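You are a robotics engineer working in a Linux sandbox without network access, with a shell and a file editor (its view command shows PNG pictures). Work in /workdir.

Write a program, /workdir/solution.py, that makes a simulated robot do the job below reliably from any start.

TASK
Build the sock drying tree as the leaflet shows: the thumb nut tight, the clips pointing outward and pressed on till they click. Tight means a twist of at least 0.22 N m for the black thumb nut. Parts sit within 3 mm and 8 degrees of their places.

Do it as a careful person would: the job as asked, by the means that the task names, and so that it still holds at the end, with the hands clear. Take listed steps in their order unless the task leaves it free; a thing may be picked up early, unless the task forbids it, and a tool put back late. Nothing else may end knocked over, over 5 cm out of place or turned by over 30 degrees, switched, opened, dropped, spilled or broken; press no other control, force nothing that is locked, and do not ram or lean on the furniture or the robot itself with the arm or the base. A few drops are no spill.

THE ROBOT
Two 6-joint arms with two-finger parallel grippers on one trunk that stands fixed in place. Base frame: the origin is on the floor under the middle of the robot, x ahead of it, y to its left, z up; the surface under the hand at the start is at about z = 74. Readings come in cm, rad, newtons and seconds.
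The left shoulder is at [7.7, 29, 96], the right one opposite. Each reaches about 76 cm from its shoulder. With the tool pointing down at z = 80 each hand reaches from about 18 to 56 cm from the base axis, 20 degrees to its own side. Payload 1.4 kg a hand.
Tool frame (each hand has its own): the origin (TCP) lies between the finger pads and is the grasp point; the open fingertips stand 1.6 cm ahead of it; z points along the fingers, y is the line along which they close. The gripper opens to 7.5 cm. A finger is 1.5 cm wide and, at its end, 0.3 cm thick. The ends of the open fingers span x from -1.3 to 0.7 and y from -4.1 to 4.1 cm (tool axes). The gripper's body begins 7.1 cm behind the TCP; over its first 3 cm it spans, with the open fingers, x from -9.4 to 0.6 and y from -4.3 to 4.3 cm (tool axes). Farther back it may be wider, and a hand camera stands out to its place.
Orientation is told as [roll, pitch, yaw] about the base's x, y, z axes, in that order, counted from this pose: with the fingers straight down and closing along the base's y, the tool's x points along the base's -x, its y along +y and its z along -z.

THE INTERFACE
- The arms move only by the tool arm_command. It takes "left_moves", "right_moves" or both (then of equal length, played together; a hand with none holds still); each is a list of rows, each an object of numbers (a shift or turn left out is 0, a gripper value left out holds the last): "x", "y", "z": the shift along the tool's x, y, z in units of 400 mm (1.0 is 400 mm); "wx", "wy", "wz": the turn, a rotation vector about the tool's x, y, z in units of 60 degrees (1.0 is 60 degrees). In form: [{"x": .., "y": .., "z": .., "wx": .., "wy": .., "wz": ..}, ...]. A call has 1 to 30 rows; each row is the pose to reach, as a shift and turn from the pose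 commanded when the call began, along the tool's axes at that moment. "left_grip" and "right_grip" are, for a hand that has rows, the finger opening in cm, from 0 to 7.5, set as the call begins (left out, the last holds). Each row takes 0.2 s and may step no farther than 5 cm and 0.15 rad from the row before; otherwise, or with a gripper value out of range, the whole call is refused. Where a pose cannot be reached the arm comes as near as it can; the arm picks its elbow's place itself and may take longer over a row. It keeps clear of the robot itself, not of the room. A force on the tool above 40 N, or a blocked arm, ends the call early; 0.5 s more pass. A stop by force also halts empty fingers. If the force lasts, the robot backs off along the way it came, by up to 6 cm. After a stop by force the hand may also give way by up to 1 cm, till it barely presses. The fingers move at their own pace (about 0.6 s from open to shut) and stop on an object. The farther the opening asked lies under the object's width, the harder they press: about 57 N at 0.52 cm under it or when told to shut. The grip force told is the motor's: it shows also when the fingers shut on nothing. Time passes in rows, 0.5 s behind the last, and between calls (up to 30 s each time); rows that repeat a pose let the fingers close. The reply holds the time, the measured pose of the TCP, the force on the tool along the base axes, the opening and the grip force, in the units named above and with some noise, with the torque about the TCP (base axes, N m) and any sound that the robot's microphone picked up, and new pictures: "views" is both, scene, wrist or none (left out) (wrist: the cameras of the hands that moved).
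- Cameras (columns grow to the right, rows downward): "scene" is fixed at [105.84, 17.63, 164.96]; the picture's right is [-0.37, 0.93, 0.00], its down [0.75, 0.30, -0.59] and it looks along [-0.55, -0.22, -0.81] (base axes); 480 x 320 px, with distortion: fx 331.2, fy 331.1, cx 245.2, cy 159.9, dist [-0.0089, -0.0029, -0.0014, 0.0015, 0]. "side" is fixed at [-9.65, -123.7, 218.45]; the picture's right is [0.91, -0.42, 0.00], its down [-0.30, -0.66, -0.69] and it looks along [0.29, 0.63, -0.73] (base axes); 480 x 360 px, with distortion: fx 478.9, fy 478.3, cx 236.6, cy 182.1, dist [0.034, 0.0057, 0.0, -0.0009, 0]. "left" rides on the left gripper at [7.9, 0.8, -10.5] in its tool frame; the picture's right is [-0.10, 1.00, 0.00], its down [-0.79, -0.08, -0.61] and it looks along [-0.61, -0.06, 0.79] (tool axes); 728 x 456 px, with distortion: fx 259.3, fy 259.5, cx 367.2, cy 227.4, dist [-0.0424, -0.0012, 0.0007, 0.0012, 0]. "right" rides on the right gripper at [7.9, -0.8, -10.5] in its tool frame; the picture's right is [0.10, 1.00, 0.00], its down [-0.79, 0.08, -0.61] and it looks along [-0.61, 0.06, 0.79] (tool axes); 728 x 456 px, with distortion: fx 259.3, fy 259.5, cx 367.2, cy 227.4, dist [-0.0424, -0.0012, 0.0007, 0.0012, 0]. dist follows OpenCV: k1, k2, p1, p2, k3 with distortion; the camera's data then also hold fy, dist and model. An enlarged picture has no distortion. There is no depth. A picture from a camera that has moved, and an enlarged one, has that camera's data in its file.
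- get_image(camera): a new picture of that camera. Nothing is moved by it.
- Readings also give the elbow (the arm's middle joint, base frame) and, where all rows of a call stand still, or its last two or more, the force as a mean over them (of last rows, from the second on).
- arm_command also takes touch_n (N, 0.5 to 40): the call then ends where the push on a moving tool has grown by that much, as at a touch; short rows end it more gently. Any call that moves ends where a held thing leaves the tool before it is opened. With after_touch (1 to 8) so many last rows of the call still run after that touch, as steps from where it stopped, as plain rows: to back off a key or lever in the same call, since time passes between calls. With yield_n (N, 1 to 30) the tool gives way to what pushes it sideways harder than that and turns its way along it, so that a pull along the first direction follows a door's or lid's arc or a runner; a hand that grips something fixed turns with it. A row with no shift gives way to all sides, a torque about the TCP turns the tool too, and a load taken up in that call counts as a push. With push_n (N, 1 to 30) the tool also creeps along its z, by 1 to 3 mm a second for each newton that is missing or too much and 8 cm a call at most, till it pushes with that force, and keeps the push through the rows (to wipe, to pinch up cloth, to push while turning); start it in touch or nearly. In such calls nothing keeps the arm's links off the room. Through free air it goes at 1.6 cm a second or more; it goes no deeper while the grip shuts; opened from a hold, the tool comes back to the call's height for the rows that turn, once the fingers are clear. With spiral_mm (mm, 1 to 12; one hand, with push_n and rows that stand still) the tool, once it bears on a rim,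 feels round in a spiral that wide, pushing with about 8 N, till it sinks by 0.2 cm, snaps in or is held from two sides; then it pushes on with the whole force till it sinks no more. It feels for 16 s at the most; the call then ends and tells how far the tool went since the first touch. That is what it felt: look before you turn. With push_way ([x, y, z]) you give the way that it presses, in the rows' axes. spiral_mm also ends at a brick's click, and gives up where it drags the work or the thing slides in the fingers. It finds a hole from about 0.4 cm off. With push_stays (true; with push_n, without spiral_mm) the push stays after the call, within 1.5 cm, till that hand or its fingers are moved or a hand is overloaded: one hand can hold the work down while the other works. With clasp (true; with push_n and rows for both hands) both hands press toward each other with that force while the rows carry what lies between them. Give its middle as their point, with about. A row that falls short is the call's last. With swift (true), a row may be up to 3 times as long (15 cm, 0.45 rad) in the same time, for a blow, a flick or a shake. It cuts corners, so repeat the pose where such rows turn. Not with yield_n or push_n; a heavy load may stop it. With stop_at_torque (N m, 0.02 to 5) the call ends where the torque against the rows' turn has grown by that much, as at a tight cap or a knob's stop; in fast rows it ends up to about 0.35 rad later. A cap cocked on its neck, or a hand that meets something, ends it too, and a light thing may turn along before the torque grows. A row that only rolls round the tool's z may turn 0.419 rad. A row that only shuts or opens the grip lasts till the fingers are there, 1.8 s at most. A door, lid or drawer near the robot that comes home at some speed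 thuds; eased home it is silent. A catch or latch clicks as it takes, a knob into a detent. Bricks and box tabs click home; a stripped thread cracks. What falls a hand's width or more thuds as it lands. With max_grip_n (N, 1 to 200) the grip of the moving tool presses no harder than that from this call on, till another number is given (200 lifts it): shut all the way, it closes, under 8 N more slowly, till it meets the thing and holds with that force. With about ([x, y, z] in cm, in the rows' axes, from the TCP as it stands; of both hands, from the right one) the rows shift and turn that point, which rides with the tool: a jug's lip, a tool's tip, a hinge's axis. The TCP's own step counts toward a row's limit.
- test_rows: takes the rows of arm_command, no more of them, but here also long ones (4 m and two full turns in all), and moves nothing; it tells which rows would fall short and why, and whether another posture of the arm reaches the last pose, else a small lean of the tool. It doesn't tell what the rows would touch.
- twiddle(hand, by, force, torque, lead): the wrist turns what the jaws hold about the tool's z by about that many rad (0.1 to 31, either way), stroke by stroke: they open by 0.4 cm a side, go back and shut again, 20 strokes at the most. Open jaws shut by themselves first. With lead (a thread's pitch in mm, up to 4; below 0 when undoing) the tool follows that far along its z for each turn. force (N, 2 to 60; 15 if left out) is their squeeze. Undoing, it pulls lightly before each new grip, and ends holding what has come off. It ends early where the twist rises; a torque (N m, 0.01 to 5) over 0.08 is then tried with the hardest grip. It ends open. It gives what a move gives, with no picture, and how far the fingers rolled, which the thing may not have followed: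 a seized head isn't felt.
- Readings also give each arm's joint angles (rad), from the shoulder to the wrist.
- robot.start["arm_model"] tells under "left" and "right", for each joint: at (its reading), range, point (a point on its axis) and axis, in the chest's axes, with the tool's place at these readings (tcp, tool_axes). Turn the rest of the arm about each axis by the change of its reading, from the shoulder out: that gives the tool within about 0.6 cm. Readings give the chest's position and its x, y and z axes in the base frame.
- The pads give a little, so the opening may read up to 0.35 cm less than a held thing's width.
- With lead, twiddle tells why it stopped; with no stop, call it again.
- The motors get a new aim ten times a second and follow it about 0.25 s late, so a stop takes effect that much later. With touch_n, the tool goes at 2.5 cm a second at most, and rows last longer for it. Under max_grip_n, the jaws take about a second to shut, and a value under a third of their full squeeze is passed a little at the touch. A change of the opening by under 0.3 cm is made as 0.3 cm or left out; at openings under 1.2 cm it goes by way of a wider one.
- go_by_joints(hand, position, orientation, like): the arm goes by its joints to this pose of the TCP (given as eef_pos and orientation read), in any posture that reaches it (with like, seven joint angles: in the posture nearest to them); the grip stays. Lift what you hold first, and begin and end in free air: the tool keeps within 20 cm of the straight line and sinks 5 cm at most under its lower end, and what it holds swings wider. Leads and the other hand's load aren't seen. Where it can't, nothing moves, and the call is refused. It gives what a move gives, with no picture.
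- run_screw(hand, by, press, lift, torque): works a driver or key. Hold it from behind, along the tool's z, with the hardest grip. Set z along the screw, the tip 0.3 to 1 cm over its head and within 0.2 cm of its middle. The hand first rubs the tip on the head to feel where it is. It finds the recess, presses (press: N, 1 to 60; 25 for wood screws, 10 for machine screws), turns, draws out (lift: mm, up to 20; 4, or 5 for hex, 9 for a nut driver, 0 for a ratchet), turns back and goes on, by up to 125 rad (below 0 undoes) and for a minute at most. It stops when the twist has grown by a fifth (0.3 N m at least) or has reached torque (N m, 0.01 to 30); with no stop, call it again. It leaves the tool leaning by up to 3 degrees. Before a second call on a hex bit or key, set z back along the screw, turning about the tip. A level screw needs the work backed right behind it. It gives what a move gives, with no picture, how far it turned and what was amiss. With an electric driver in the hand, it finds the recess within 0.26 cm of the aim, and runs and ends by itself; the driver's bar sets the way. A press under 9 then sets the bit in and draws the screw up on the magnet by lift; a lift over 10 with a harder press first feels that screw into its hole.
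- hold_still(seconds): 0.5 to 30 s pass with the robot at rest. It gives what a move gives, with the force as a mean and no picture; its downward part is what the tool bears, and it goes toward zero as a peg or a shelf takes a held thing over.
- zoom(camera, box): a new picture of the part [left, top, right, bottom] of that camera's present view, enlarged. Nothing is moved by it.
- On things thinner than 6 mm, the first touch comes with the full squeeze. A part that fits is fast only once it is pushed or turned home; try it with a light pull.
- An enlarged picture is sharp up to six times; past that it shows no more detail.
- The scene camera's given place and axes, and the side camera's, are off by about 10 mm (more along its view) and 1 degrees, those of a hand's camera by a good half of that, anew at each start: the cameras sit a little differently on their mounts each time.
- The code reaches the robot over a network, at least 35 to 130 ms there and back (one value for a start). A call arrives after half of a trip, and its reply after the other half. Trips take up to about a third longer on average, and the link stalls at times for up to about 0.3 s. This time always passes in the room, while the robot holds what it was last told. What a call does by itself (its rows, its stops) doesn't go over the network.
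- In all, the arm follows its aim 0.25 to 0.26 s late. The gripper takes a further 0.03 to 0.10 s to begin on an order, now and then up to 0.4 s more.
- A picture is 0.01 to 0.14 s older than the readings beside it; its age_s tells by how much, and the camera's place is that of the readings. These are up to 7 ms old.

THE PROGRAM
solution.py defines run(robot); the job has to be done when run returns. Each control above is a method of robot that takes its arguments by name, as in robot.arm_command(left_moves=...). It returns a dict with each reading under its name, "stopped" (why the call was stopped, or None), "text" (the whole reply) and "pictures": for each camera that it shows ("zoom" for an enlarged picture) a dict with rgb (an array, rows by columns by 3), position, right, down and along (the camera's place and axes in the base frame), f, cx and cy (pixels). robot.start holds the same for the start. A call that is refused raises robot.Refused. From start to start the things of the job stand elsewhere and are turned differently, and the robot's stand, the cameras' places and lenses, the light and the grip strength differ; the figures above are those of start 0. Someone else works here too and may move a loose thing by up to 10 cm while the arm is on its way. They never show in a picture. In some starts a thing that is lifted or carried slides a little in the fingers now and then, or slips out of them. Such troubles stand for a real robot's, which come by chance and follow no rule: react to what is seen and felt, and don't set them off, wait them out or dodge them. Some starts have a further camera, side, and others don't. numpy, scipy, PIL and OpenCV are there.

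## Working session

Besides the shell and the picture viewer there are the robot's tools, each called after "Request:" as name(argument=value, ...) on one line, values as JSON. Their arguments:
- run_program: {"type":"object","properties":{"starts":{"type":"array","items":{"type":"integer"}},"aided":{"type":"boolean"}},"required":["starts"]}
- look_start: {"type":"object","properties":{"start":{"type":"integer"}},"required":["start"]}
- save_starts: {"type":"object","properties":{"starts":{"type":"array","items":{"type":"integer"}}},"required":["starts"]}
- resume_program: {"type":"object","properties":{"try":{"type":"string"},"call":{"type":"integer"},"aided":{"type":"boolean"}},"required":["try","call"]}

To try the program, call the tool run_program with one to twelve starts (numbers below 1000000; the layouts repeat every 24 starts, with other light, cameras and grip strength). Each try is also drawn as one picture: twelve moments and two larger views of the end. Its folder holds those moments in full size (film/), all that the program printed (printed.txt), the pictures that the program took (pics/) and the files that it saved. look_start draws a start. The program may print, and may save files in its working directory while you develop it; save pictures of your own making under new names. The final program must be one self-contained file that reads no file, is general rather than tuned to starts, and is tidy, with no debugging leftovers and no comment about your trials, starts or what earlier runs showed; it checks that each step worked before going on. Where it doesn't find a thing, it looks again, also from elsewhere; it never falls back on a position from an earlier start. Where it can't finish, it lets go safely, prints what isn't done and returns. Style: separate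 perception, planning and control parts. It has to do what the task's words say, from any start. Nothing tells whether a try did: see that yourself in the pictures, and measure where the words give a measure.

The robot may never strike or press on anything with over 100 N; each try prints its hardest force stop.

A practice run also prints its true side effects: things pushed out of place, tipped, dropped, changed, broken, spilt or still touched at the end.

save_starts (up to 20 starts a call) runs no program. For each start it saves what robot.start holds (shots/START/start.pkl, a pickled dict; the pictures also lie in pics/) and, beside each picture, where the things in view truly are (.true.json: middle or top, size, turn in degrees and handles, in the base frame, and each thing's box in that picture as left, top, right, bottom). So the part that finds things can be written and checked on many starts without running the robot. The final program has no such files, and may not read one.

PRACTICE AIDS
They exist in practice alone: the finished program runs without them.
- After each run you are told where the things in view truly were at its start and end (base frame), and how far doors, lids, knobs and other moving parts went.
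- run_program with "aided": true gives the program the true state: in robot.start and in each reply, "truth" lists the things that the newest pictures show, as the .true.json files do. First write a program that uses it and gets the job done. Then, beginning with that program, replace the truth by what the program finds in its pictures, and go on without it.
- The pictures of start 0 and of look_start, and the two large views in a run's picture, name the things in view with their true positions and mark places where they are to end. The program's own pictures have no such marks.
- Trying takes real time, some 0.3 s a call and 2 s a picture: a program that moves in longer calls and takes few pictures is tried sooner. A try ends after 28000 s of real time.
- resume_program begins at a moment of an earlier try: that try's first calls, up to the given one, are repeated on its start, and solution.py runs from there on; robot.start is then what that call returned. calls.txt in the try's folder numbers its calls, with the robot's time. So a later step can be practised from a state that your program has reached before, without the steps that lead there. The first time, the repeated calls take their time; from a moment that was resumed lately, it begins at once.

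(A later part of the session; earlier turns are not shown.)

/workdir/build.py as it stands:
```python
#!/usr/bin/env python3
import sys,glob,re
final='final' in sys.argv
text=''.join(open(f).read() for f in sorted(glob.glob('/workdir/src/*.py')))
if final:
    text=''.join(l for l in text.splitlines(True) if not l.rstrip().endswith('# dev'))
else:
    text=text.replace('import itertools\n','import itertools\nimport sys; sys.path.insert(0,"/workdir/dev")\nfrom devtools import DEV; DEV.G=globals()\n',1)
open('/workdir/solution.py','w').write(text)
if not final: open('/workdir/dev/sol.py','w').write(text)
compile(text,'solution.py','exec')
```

```bash
cd /workdir && cat src/j_job.py
```

```text
# ======================================================================================
# The job
# ======================================================================================

class Job:
    PARKED = (35, 22, 100, 0, 10)                                                   # bearing, radius, height, yaw, pitch
    SURVEY = ((-25, 20, 98, 30, 0), (-25, 34, 98, 60, 10), (-22, 42, 105, 5, 28), (20, 34, 98, -60, 10),
              (0, 34, 98, 30, 10), (0, 34, 98, 60, 10), (20, 41, 102, 30, 20))
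    STAND_LIFT, STAND_PULL = 13.0, 3.5
    NUT_TOUCH, NUT_TORQUE = 0.11, 0.35                                              # N m beyond the arm's own friction
    MOST_TROUBLES, MOST_STEPS = 25, 120

    def __init__(self, robot):
        start = robot.start
        self.world = World({name: inverse(Hand.read_tool(start, name)) @ camera_pose(start["pictures"][name]) for name in SIDES})
        self.hands = [Hand(robot, self.world, name) for name in SIDES]
        self.eyes, self.planner = Eyes(robot, self.world), Planner(self.world, self.hands)
        self.active = None              # the hand that is not parked
        self.lost_near = None           # where a part has last gone missing
        self.hexagon_known = self.nut_tight = self.troubled = self.tree_lost = False

    # ---- getting about

    @staticmethod
    def station(hand, bearing, radius, height, yaw, pitch):
        """A pose given from the hand's shoulder, with angles in degrees that count outward."""
        position = shoulder(hand.side) * (1, 1, 0) + radius * heading(hand.side * bearing * DEG) + height * UP
        return tool_pose(position, hand.side * (bearing + yaw) * DEG, pitch * DEG)

    def travel(self, hand, tool, opening=None):
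        if self.active not in (None, hand):
            self.park(self.active)
        self.active = hand
        if opening is not None and opening > hand.opening:
            hand.opening = opening
        way = self.planner.route(hand, hand.readings_for(tool))
        if way is None and opening is not None and hand.width < opening - 0.5:
            hand.opening = hand.width
            self.travel(hand, tool)
            hand.grip(opening)
        elif way is None:
            self.planner.setbacks.append((hand.name, tool))
            raise Trouble(f"the {hand.name} hand found no free way")
        else:
            hand.travel(way, opening)

    def park(self, hand):
        self.active = hand
        self.travel(hand, self.station(hand, *self.PARKED))
        self.active = None

    # ---- looking

    def survey(self):
        shots = []
        for hand in self.hands:
            self.park(hand)
        for hand in self.hands:
            mount_known = False
            for station in self.SURVEY:
                self.travel(hand, self.station(hand, *station), OPEN)
                picture = self.eyes.wide_picture(hand)
                shots.append((hand, hand.q, picture))
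                self.eyes.gains[hand.name] = colour_gain([shot[2] for shot in shots if shot[0] is hand])
                mount_known = mount_known or self.measure_mount(hand)
                if mount_known:
                    self.eyes.glance(hand, picture, again=3)
            if not mount_known:
                raise Trouble(f"the {hand.name} hand's fingers did not show")
        self.eyes.map_table(shots)
        self.look_round()
        DEV.world(self)  # dev

    def measure_mount(self, hand):
        """Finds out how the camera sits on the hand, from the fingers at two openings."""
        seen = self.eyes.sight_fingers(hand)
        hand.grip(2.5)
        seen &= self.eyes.sight_fingers(hand)
        hand.grip(OPEN)
        return seen

    def look_at(self, point, count, distances=(6, 9), hands=None):
        """Takes a hand to one lookout on a point after another, and yields it at each."""
        for hand, tool in self.planner.lookouts(point, hands or [self.active or self.hands[0]], distances)[:count]:
            self.travel(hand, tool, OPEN)
            yield hand

    def look_round(self):
        """Looks where a part has gone missing and then over the table, each time from other places, till all are known."""
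        if self.lost_near is not None and self.world.missing:
            point, self.lost_near = self.planner.ground_under(self.lost_near), None
            for hand in self.look_at(point, 3, (11, 15), self.hands):
                self.eyes.search(hand)
                if not self.world.missing:
                    return
        for hand, station in itertools.product(sorted(self.hands, key=lambda each: each is not self.active), self.SURVEY):
            tool = self.station(hand, *(station + self.planner.random.uniform(-1, 1, 5) * (8, 3, 1.5, 15, 5)))
            if self.world.missing and self.planner.has_room(hand, tool):
                self.travel(hand, tool, OPEN)
                self.eyes.search(hand)

    def loose(self, kind):
        if not self.world.loose(kind):
            raise Trouble(f"no {kind.name} is to be seen")
        return self.world.loose(kind)

    def find_tree(self):
        """Looks for the tree round the place where it stood."""
        stand = self.world.mounted(STAND)[0]
        mark = (self.world.mounted(HUB) or [stand])[0]
        for hand in self.look_at(apply(stand.place, POST_TOP * UP), 3, (12, 15)):
            if self.eyes.sight(hand, mark, move=SHOVED, mover=stand):
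                self.tree_lost = self.hexagon_known = False
                return
        self.tree_lost = False
        raise Trouble("the tree is not to be seen")

    def measure_hexagon(self):
        """Turns the stand's frame so that it has the flats of the hexagon where the hub has those of its bore."""
        stand, yaws, scores = self.world.mounted(STAND)[0], np.arange(60) * DEG, 0
        for hand in self.look_at(apply(stand.place, (POST_TOP + 2) * UP), 3):
            if self.eyes.sight(hand, stand, move=NUDGED):
                scores = scores + self.eyes.hex_scores(hand, stand, yaws)
        if np.ptp(scores) == 0:
            raise Trouble("the stand's hexagon did not show")
        DEV.log("hexagon", np.argmax(scores), np.round(scores[::3], 1))  # dev
        stand.place = stand.place @ upright((0, 0, 0), yaws[np.argmax(scores)] - yaw_of(stand.place))
        self.hexagon_known = True

    # ---- handling

    def approach(self, pick):
        """Takes the open hand over a loose thing, for a fresh look at it and at what lies round it."""
        hand, thing, grasp, kind = pick.hand, pick.thing, pick.grasp, pick.thing.kind
        DEV.log("grasp", kind.name, hand.name, thing.middle, "cost", pick.cost, "pitch", 180 - tilt_of(grasp.tool) / DEG, "skew", grasp.skew / DEG)  # dev
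        self.travel(hand, shifted(thing.place @ grasp.tool, grasp.rise * UP), grasp.opening)
        top = thing.place[:3, 2].copy()
        self.eyes.glance(hand)
        if thing in self.world.things:
            self.eyes.examine(hand, thing)
        if thing not in self.world.things or thing.place[:3, 2] @ top < 0:
            raise Trouble(f"the {kind.name} is not as it was seen", thing.middle)
        if not self.planner.still_free(pick):
            raise Trouble(f"the way to the {kind.name} is no longer free")

    def close_on(self, pick):
        hand, thing, grasp, kind = pick.hand, pick.thing, pick.grasp, pick.thing.kind
        goal = thing.place @ grasp.tool
        if apart(hand.tool[:3, 3], goal[:3, 3]) > 0.3 or norm(between(hand.tool, goal)[3:]) > 3 * DEG:
            hand.glide(shifted(goal, grasp.rise * UP))
        hand.glide(shifted(goal, 0.8 * UP))
        hand.settle(goal, (0, 0, PAD), 0.12)
        miss = apply(inverse(goal), hand.tool[:3, 3]) * (1, 0, 1)
        hand.grip(0)
        DEV.log("gripped", hand.width, "of", grasp.width)  # dev
        if not -0.4 < hand.width - grasp.width < 0.3 or hand.width < 0.4 * grasp.width - 0.02:
            hand.grip(min(OPEN, max(grasp.opening, hand.width + self.planner.RELEASE)))
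            self.world.doubt(thing, *NUDGED)
            raise Trouble(f"the fingers did not close well on the {kind.name}")
        self.world.things.remove(thing)
        place = shifted(inverse(grasp.closed), -miss)
        hand.held = Held(kind, grasp.width, place, place)

    def take(self, pick):
        self.approach(pick)
        self.close_on(pick)
        pick.hand.glide(self.planner.way_out(pick.hand, pick.grasp.rise), pace=0.8)
        self.check_load(pick.hand)

    def check_load(self, hand):
        if not self.eyes.sight_held(hand):
            raise Trouble(f"the {hand.held.kind.name} doesn't show in the {hand.name} hand")

    def let_go(self, hand, opening, rise, seat=None):
        """Opens the fingers, draws them out and up, and returns the thing that they leave on a seat or on the table."""
        kind, world = hand.held.kind, self.world
        thing = world.add(kind, seat.place, *SETTLED, seat) if seat else world.add(kind, laid_flat(kind, hand.load), *LAID)
        hand.held = None
        hand.grip(opening)
        if abs(hand.tool[2, 1]) > 0.3:
            hand.glide(shifted(hand.tool, -3 * hand.tool[:3, 2] * (1, 1, 0)), force=-0.5 * UP)
        hand.glide(self.planner.way_out(hand, rise))
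        return thing

    def put_down(self, hand):
        """Lays the held part on the table, if possible where it can be taken for mounting."""
        kind = hand.held.kind
        for _ in range(3):
            grasp, ghost = Grasp.for_laying(hand.held), Thing(kind, hand.load, None)
            picks = [Pick(hand, ghost, grasp, 0)]
            place = self.planner.resting_place(ghost, picks, self.planner.mountings(kind))[1]
            place = self.planner.resting_place(ghost, picks)[1] if place is None else place
            if place is None:
                break
            DEV.log("put down", kind.name, apply(place, kind.middle), yaw_of(place) / DEG)  # dev
            self.travel(hand, shifted(place @ grasp.tool, grasp.rise * UP))
            self.eyes.glance(hand)
            self.eyes.sight_held(hand)
            goal = place @ Grasp.for_laying(hand.held).tool
            if norm(between(hand.tool, goal)[3:]) < 20 * DEG and distances(apply(place, kind.probes), self.planner.obstacles(hand)).min() > 1.5:
                hand.glide(shifted(goal, 0.8 * UP))
                hand.ease(goal, rows=16, force=-1.0 * UP)
                return self.leave(hand, grasp.opening, grasp.rise)
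        raise Trouble(f"there is no room to lay the {kind.name} down")

    def leave(self, hand, opening, rise):
        """Lets go of a thing on the table, and measures how it has come to lie."""
        thing = self.let_go(hand, opening, rise)
        self.eyes.examine(hand, thing)
        if thing not in self.world.things:
            self.lost_near = thing.middle
            self.look_round()

    def rescue(self, thing):
        """Takes a part that lies askew, hemmed in or at the limit of reach, and lays it in a free place."""
        for hand in self.look_at(thing.middle, 2, (5, 8, 12), self.hands):
            self.eyes.examine(hand, thing)
            if thing not in self.world.things:
                raise Trouble(f"the {thing.kind.name} is not as it was seen", thing.middle)
        pick = self.planner.rescue(thing)
        if pick is None:
            self.planner.setbacks.clear()
            raise Trouble(f"neither hand can take the {thing.kind.name}")
        self.take(pick)
        self.put_down(pick.hand)

    # ---- the stand

    def set_up_stand(self):
        """One step towards having the stand at its site: clears a part out of its way, or slides it there."""
        stand, planner = self.loose(STAND)[0], self.planner
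        if planner.site is None:
            planner.site = planner.choose_site(self.loose(NUT)[0])
        if apart(stand.middle, planner.site[:3, 3]) < 1.2:
            planner.site, stand.mounted = None, True
            return
        hindering = [thing for thing in self.world.loose() if thing is not stand and planner.in_the_way(thing)]
        picks = [pick for thing in hindering if (pick := planner.staging(thing, planner.mountings(thing.kind)))]
        if picks:
            pick = min(picks, key=lambda each: each.cost)
            self.take(pick)
            self.put_down(pick.hand)
        else:
            self.slide_stand(stand)

    def slide_stand(self, stand):
        """The stand is too heavy to lift, so the hand takes most of its weight and slides it."""
        pick, goal = self.planner.drag(stand)
        if pick is None:
            self.planner.setbacks.clear()
            raise Trouble("neither hand can slide the stand")
        hand, known = pick.hand, self.world.loose()
        self.approach(pick)
        if any(self.planner.in_the_path(thing) for thing in self.world.loose() if thing not in known):
            raise Trouble("a part has come into the stand's path")
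        self.close_on(pick)
        start, end = hand.tool, goal @ pick.grasp.tool
        hand.glide(start, force=self.STAND_LIFT / 2 * UP)
        for attempt in range(4):
            way = (goal[:3, 3] - hand.load[:3, 3]) * (1, 1, 0)
            DEV.log("slide", hand.load[:3, 3], "tilt", tilt_of(hand.load) / DEG, "way", way, hand.force)  # dev
            if norm(way) < 0.5:
                break
            end = shifted(end, way * (attempt > 0))
            hand.glide(end, pace=0.6, start=start, force=self.STAND_LIFT * UP + self.STAND_PULL * way / norm(way))
            start = end
        level = upright((*hand.load[:2, 3], TABLE), yaw_of(hand.load)) @ pick.grasp.tool
        hand.glide(level, start=level, force=self.STAND_LIFT / 2 * UP)
        hand.glide(level, start=level, learn=0)
        self.leave(hand, OPEN, pick.grasp.rise)

    # ---- mounting

    def advance(self, kind):
        """Mounts a part of this kind, or else lays one where it can be taken for that."""
        if kind is HUB and not self.hexagon_known:
            self.measure_hexagon()
        things, mountings = self.loose(kind), self.planner.mountings(kind)
        pick = self.planner.direct(things, mountings)
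        if pick:
            self.take(pick)
            return self.mount(pick.hand)
        picks = [pick for thing in things if (pick := self.planner.staging(thing, mountings))]
        if not picks:
            return self.rescue(things[self.planner.random.integers(len(things))])
        pick = min(picks, key=lambda each: each.cost)
        self.take(pick)
        self.put_down(pick.hand)

    @staticmethod
    def over(hand, seat, height):
        """The tool pose that holds the part so high over its seat."""
        return shifted(seat.place, height * seat.place[:3, 2]) @ inverse(hand.held.place)

    def sight_mounted(self, hand, thing, move=None):
        """Measures a part of the tree. All but the stand have play, and may have been shifted in it by a touch."""
        if thing.seat:
            self.world.reseat(thing)
        return self.eyes.sight(hand, thing, move=move, mover=self.world.mounted(STAND)[0])

    def sight_tree(self, hand, anchor):
        """Measures the tree afresh: the hub, which shows best, and then what the next part goes on."""
        self.world.doubt(self.world.mounted(STAND)[0], *DRIFTED)
        if anchor.kind in (ARM, CLAMP):
            self.sight_mounted(hand, self.world.mounted(HUB)[0], NUDGED)
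        if not self.sight_mounted(hand, anchor, NUDGED):
            self.tree_lost = True
            raise Trouble(f"the {anchor.kind.name} is not where it was seen")

    def height_over(self, hand, seat):
        """Measures the held part and what it goes on; returns how high it is over its seat."""
        self.sight_mounted(hand, seat.anchor)
        self.check_load(hand)
        DEV.log("offset", seat.miss(hand.load)[:3], seat.miss(hand.load)[3:] / DEG)  # dev
        return seat.miss(hand.load)[2]

    def mount(self, hand):
        kind, world, planner = hand.held.kind, self.world, self.planner
        seat = planner.best_seat(hand, world.free_seats(kind), Grasp.of(hand.held), planner.tree_obstacles(hand, kind))[0]
        if seat is None:
            raise Trouble(f"the {kind.name} can't be mounted as it is held")
        DEV.log("mount", kind.name, hand.name, seat.place[:3, 3], yaw_of(seat.place) / DEG)  # dev
        self.travel(hand, planner.viewpoint(hand, self.eyes, self.over(hand, seat, seat.gates[0] + 2), seat))
        self.sight_tree(hand, seat.anchor)
        self.check_load(hand)
        self.travel(hand, self.over(hand, seat, seat.gates[0] + 1.2))
        for gate in seat.gates:
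            (self.hook_on if kind is HUB and gate == seat.gates[-1] else self.pass_gate)(hand, seat, gate)
        self.lower_home(hand, seat)
        if kind is CLIP:
            self.press_till_click(hand, seat)
        self.confirm(hand, self.let_go(hand, hand.held.width + planner.RELEASE, 3.5, seat))
        planner.setbacks.clear()

    def line_up(self, hand, seat, gate, aside):
        """Brings the bore just over what it has to find, and returns the tool pose for that."""
        hand.glide(self.over(hand, seat, gate + 0.8), pace=0.4)
        foot = hand.held.place[:3, 3]
        for _ in range(3):
            hand.settle(shifted(self.over(hand, seat, gate + 0.5), aside), foot, 0.1)
            self.height_over(hand, seat)
            if apart(hand.load[:3, 3] - aside, apply(seat.place, gate * UP)) < 0.25:
                break
        return shifted(self.over(hand, seat, gate + 0.5), aside)

    def pass_gate(self, hand, seat, gate):
        aside = np.zeros(3)
        for attempt in range(8):
            start = self.line_up(hand, seat, gate, aside)
            hand.ease(shifted(start, -1.4 * UP), start, force=-1.0 * UP)
            excess = self.height_over(hand, seat) - gate
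            if excess < -0.45:
                return
            ray = hand.load[:3, 3] - self.eyes.lens(hand).eye
            aside = ray * (1, 1, 0) * np.clip(excess, -0.25, 0.25) / ray[2] + 0.1 * (attempt > 1) * heading(2.4 * attempt)
            DEV.log("stuck", gate, excess, aside)  # dev
        raise Trouble(f"the {hand.held.kind.name} doesn't go on")

    def hook_on(self, hand, seat, gate):
        """The hub's bore is a close fit. Tilted, its low corner reaches past the hexagon and is drawn against it."""
        for turn, twist in zip((0, 120, 240, 180, 300, 60, 0, 120, 240, 180), (0, 0, 0, 0, 3, -3, -3, 3, 6, -6)):
            foot = hand.held.place[:3, 3]
            level = turned_about(self.over(hand, seat, gate), foot, twist * DEG * UP)
            way = heading(math.atan2(level[1, 0], level[0, 0]) + turn * DEG)
            tilted = turned_about(level, foot, 4.5 * DEG * np.cross(UP, way))
            over, down, across = (shifted(tilted, shift) for shift in (0.5 * way + 0.5 * UP, 0.5 * way, -0.9 * way))
            hand.glide(shifted(level, 0.6 * UP), pace=0.4, learn=0)
            hand.ease(over, rows=16, learn=0)
            hand.ease(down, over, rows=12, force=-1.5 * UP)
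            hand.ease(across, down, force=-2.0 * UP)
            hand.ease(shifted(level, -0.2 * way - 0.7 * UP), across, force=-1.5 * UP)
            if self.height_over(hand, seat) < gate - 0.4:
                return
            DEV.log("stuck", gate, turn, twist)  # dev
        self.hexagon_known = False
        raise Trouble("the hub doesn't go on")

    def lower_home(self, hand, seat):
        """Takes a part that is past all gates down to its seat, and turns it straight there."""
        kind = hand.held.kind
        rest = THREAD if kind is NUT else 0
        if seat.miss(hand.load)[2] > 1.5:
            hand.glide(self.over(hand, seat, 0.8), pace=0.3, learn=0)
        for force, skew in ((1.5, 1.5), (3.0, 2.0), (3.0, 3.0), (5.0, 5.0)):
            hand.ease(self.over(hand, seat, rest), force=-force * UP)
            down = self.height_over(hand, seat) < rest + 0.85 * seat.tolerance
            if down and (not kind.slender or abs(seat.miss(hand.load)[5]) < skew * DEG):
                return
        raise Trouble(f"the {kind.name} doesn't go all the way down")

    def press_till_click(self, hand, seat):
        home, hand.heard = self.over(hand, seat, 0), ""
        for force in range(6, 33, 2):
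            hand.follow([hand.readings_for(home)] * 2, force=-force * UP)
            DEV.log("press", force, hand.force, hand.tool[:3, 3] - home[:3, 3], hand.heard)  # dev
            if "snap" in hand.heard or "click" in hand.heard:
                break
        for share in (0.5, 0.1):
            hand.follow([hand.readings_for(home)] * 2, force=-share * force * UP)
        if not ("snap" in hand.heard or "click" in hand.heard):
            raise Trouble("the clip did not click")

    def confirm(self, hand, thing):
        """Checks, from other sides too if need be, that a part that has just been let go of is on its seat."""
        seat, seen = thing.seat, False
        for _ in itertools.chain([hand], self.look_at(apply(seat.place, thing.kind.middle), 2)):
            self.sight_mounted(hand, seat.anchor)
            self.world.doubt(thing, *SETTLED)
            seen = self.eyes.sight(hand, thing, move=COCKED) or seen
            DEV.log("confirm", thing.kind.name, seen, seat.miss(thing.place)[:3] * 10, seat.miss(thing.place)[3:] / DEG)  # dev
            if seen and thing.sits:
                return
        if not seen:
            self.world.things.remove(thing)
        elif thing.kind is not CLIP:
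            thing.mounted, thing.seat = False, None
        raise Trouble(f"the {thing.kind.name} doesn't sit right", thing.middle)

    # ---- the nut

    def tighten(self):
        """Screws the nut down, stroke by stroke, till it takes the torque."""
        nut, idle = self.world.mounted(NUT)[0], []
        hand, grasp, sweep = self.planner.stroke(nut)
        DEV.log("stroke", hand.name, sweep)  # dev
        if sweep < 0.5:
            raise Trouble("neither hand can turn the nut")
        self.travel(hand, shifted(upright(nut.place[:3, 3]) @ grasp.tool, grasp.rise * UP), grasp.opening)
        axis = self.sight_nut(hand, nut)
        hand.glide(shifted(axis @ grasp.tool, 0.8 * UP))
        for _ in range(math.ceil(1.6 * THREAD / PITCH * 2 * math.pi / sweep)):
            hand.settle(axis @ grasp.tool, (0, 0, PAD), 0.15)
            hand.grip(0)
            if abs(hand.width - grasp.width) > 0.45:
                raise Trouble("the fingers did not close well on the nut")
            turned, tight = self.turn_nut(hand, axis, sweep, idle)
            hand.grip(grasp.opening)
            hand.swing(axis, grasp.tool, -turned, 0, learn=0)
            axis = self.sight_nut(hand, nut)
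            if tight and nut.seat.miss(nut.place)[2] > 0.3:
                raise Trouble("the nut binds before it is down")
            if tight:
                self.nut_tight = True
                return hand.glide(shifted(hand.tool, grasp.rise * UP))
        raise Trouble("the nut doesn't get tight")

    def sight_nut(self, hand, nut):
        self.world.doubt(nut, (0.05, 0.05, 0.1), np.zeros(3))
        self.eyes.sight(hand, nut, move=NUDGED)
        DEV.log("nut", nut.seat.miss(nut.place)[:3])  # dev
        return upright(nut.place[:3, 3])

    def turn_nut(self, hand, axis, sweep, idle):
        """One stroke; returns its angle and whether the nut is tight. `idle` gathers angles and twists of free running."""
        hold, turned, twists = inverse(axis) @ hand.tool, 0.0, [0.0]
        while turned < sweep - 0.05:
            bears = twists[-1] > self.NUT_TOUCH
            step = min(0.06 if bears or not turned else 0.26, sweep - turned)
            hand.swing(axis, hold, -turned, -turned - step, force=-(6.0 if bears else 1.5) * UP)
            turned += step
            twists.append(hand.torque[2] - np.median([twist for angle, twist in idle if abs(angle - turned) < 0.4] or [0.06]))
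            DEV.log("turn", turned, hand.torque[2], twists[-1])  # dev
            if twists[-1] < self.NUT_TOUCH:
                idle.append((turned, hand.torque[2]))
            elif np.mean(twists[-2:]) > self.NUT_TORQUE:
                return turned, True
        return turned, False

    # ---- the whole

    def recover(self):
        """Gets the working hand clear and empty."""
        hand = self.active or self.hands[0]
        if hand.held and hand.held.kind is STAND:
            self.leave(hand, OPEN, 1.0)
        elif not hand.held and hand.opening < hand.width - 0.1:
            hand.grip(min(OPEN, hand.width + self.planner.RELEASE))
        hand.glide(self.planner.way_out(hand), learn=0)
        if not all(each.aim_known for each in self.hands):
            for each in self.hands:
                each.reset_aim()
        if hand.held:
            self.put_down(hand)
        self.look_round()
        self.troubled = False

    def next_step(self):
        if self.troubled:
            return self.recover
        if self.world.table is None:
            return self.survey
        if self.tree_lost:
            return self.find_tree
        if askew := [thing for thing in self.world.things if thing.askew]:
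            return partial(self.rescue, max(askew, key=lambda thing: thing.middle[2]))
        if not self.world.mounted(STAND):
            return self.set_up_stand
        if self.world.mounted(NUT) and not self.nut_tight:
            return self.tighten
        return next((partial(self.advance, kind) for kind in MOUNTS if len(self.world.mounted(kind)) < kind.count), None)

    def build(self):
        troubles = 0
        for _ in range(self.MOST_STEPS):
            step = self.next_step()
            if step is None or troubles >= self.MOST_TROUBLES:
                break
            DEV.checkpoint(self)  # dev
            try:
                step()
            except Trouble as trouble:
                print(f"Trying again: {trouble}.")
                DEV.trouble(self, trouble)  # dev
                troubles, self.troubled, self.lost_near = troubles + 1, True, trouble.lost_near
                self.planner.setbacks += [(self.active.name, self.active.tool)] if self.active else []
        self.withdraw()
        DEV.world(self)  # dev
        print("\n".join(self.faults()) or "The sock drying tree is built.")

    def withdraw(self):
        """Leaves both hands empty and clear, as far as that can be done."""
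        for hand in sorted(self.hands, key=lambda each: each is not self.active):
            for action in (self.unload, self.park):
                try:
                    action(hand)
                except Trouble as trouble:
                    print(f"While withdrawing: {trouble}.")

    def unload(self, hand):
        """Lets go of a part on whatever is under it."""
        if hand.held:
            hand.glide(shifted(hand.tool, -self.planner.depth_below(hand) * UP), learn=0)
            self.let_go(hand, min(OPEN, hand.width + 1.5), 3.5)

    def faults(self):
        counts = {kind: sum(thing.seat is None or thing.sits for thing in self.world.mounted(kind)) for kind in KINDS}
        found = [f"Not done: {kind.name}, {count} of {kind.count} in place." for kind, count in counts.items() if count < kind.count]
        return found + ["Not done: the thumb nut is not tight."] * (not self.nut_tight)


def run(robot):
    robot = DEV.begin(robot)  # dev
    job = Job(robot)
    DEV.restore(job)  # dev
    with DEV.guard():  # dev
        job.build()  # dev
    return  # dev
    job.build()
```

```bash
cd /workdir && cat dev/cfg.py && ./build.py && head -30 solution.py && python3 -c "import ast;ast.parse(open('solution.py').read())"
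```

```text
RESUME='/workdir/dev/resume.pkl'
STOP=None
TROUBLES=12
"""Builds the sock drying tree: drip collar, hub, six arms, clamp collar, thumb nut, six clips.

Lengths are in cm, angles in rad, poses are 4 x 4 matrices in the base frame.
"""
import itertools
import sys; sys.path.insert(0,"/workdir/dev")
from devtools import DEV; DEV.G=globals()
import math
from dataclasses import dataclass, replace
from functools import cached_property, lru_cache, partial

import cv2
import numpy as np
from scipy.ndimage import gaussian_filter1d, uniform_filter1d
from scipy.sparse.csgraph import dijkstra
from scipy.spatial import ConvexHull
from scipy.spatial.transform import Rotation

# ======================================================================================
# Geometry
# ======================================================================================

DEG = math.pi / 180
UP = np.array([0.0, 0.0, 1.0])
TABLE = 74.0
FINGERS_DOWN = np.diag([-1.0, 1.0, -1.0, 1.0])


def pose(position=(0, 0, 0), turn=(0, 0, 0)):
    """A pose from a position and a rotation vector."""
```

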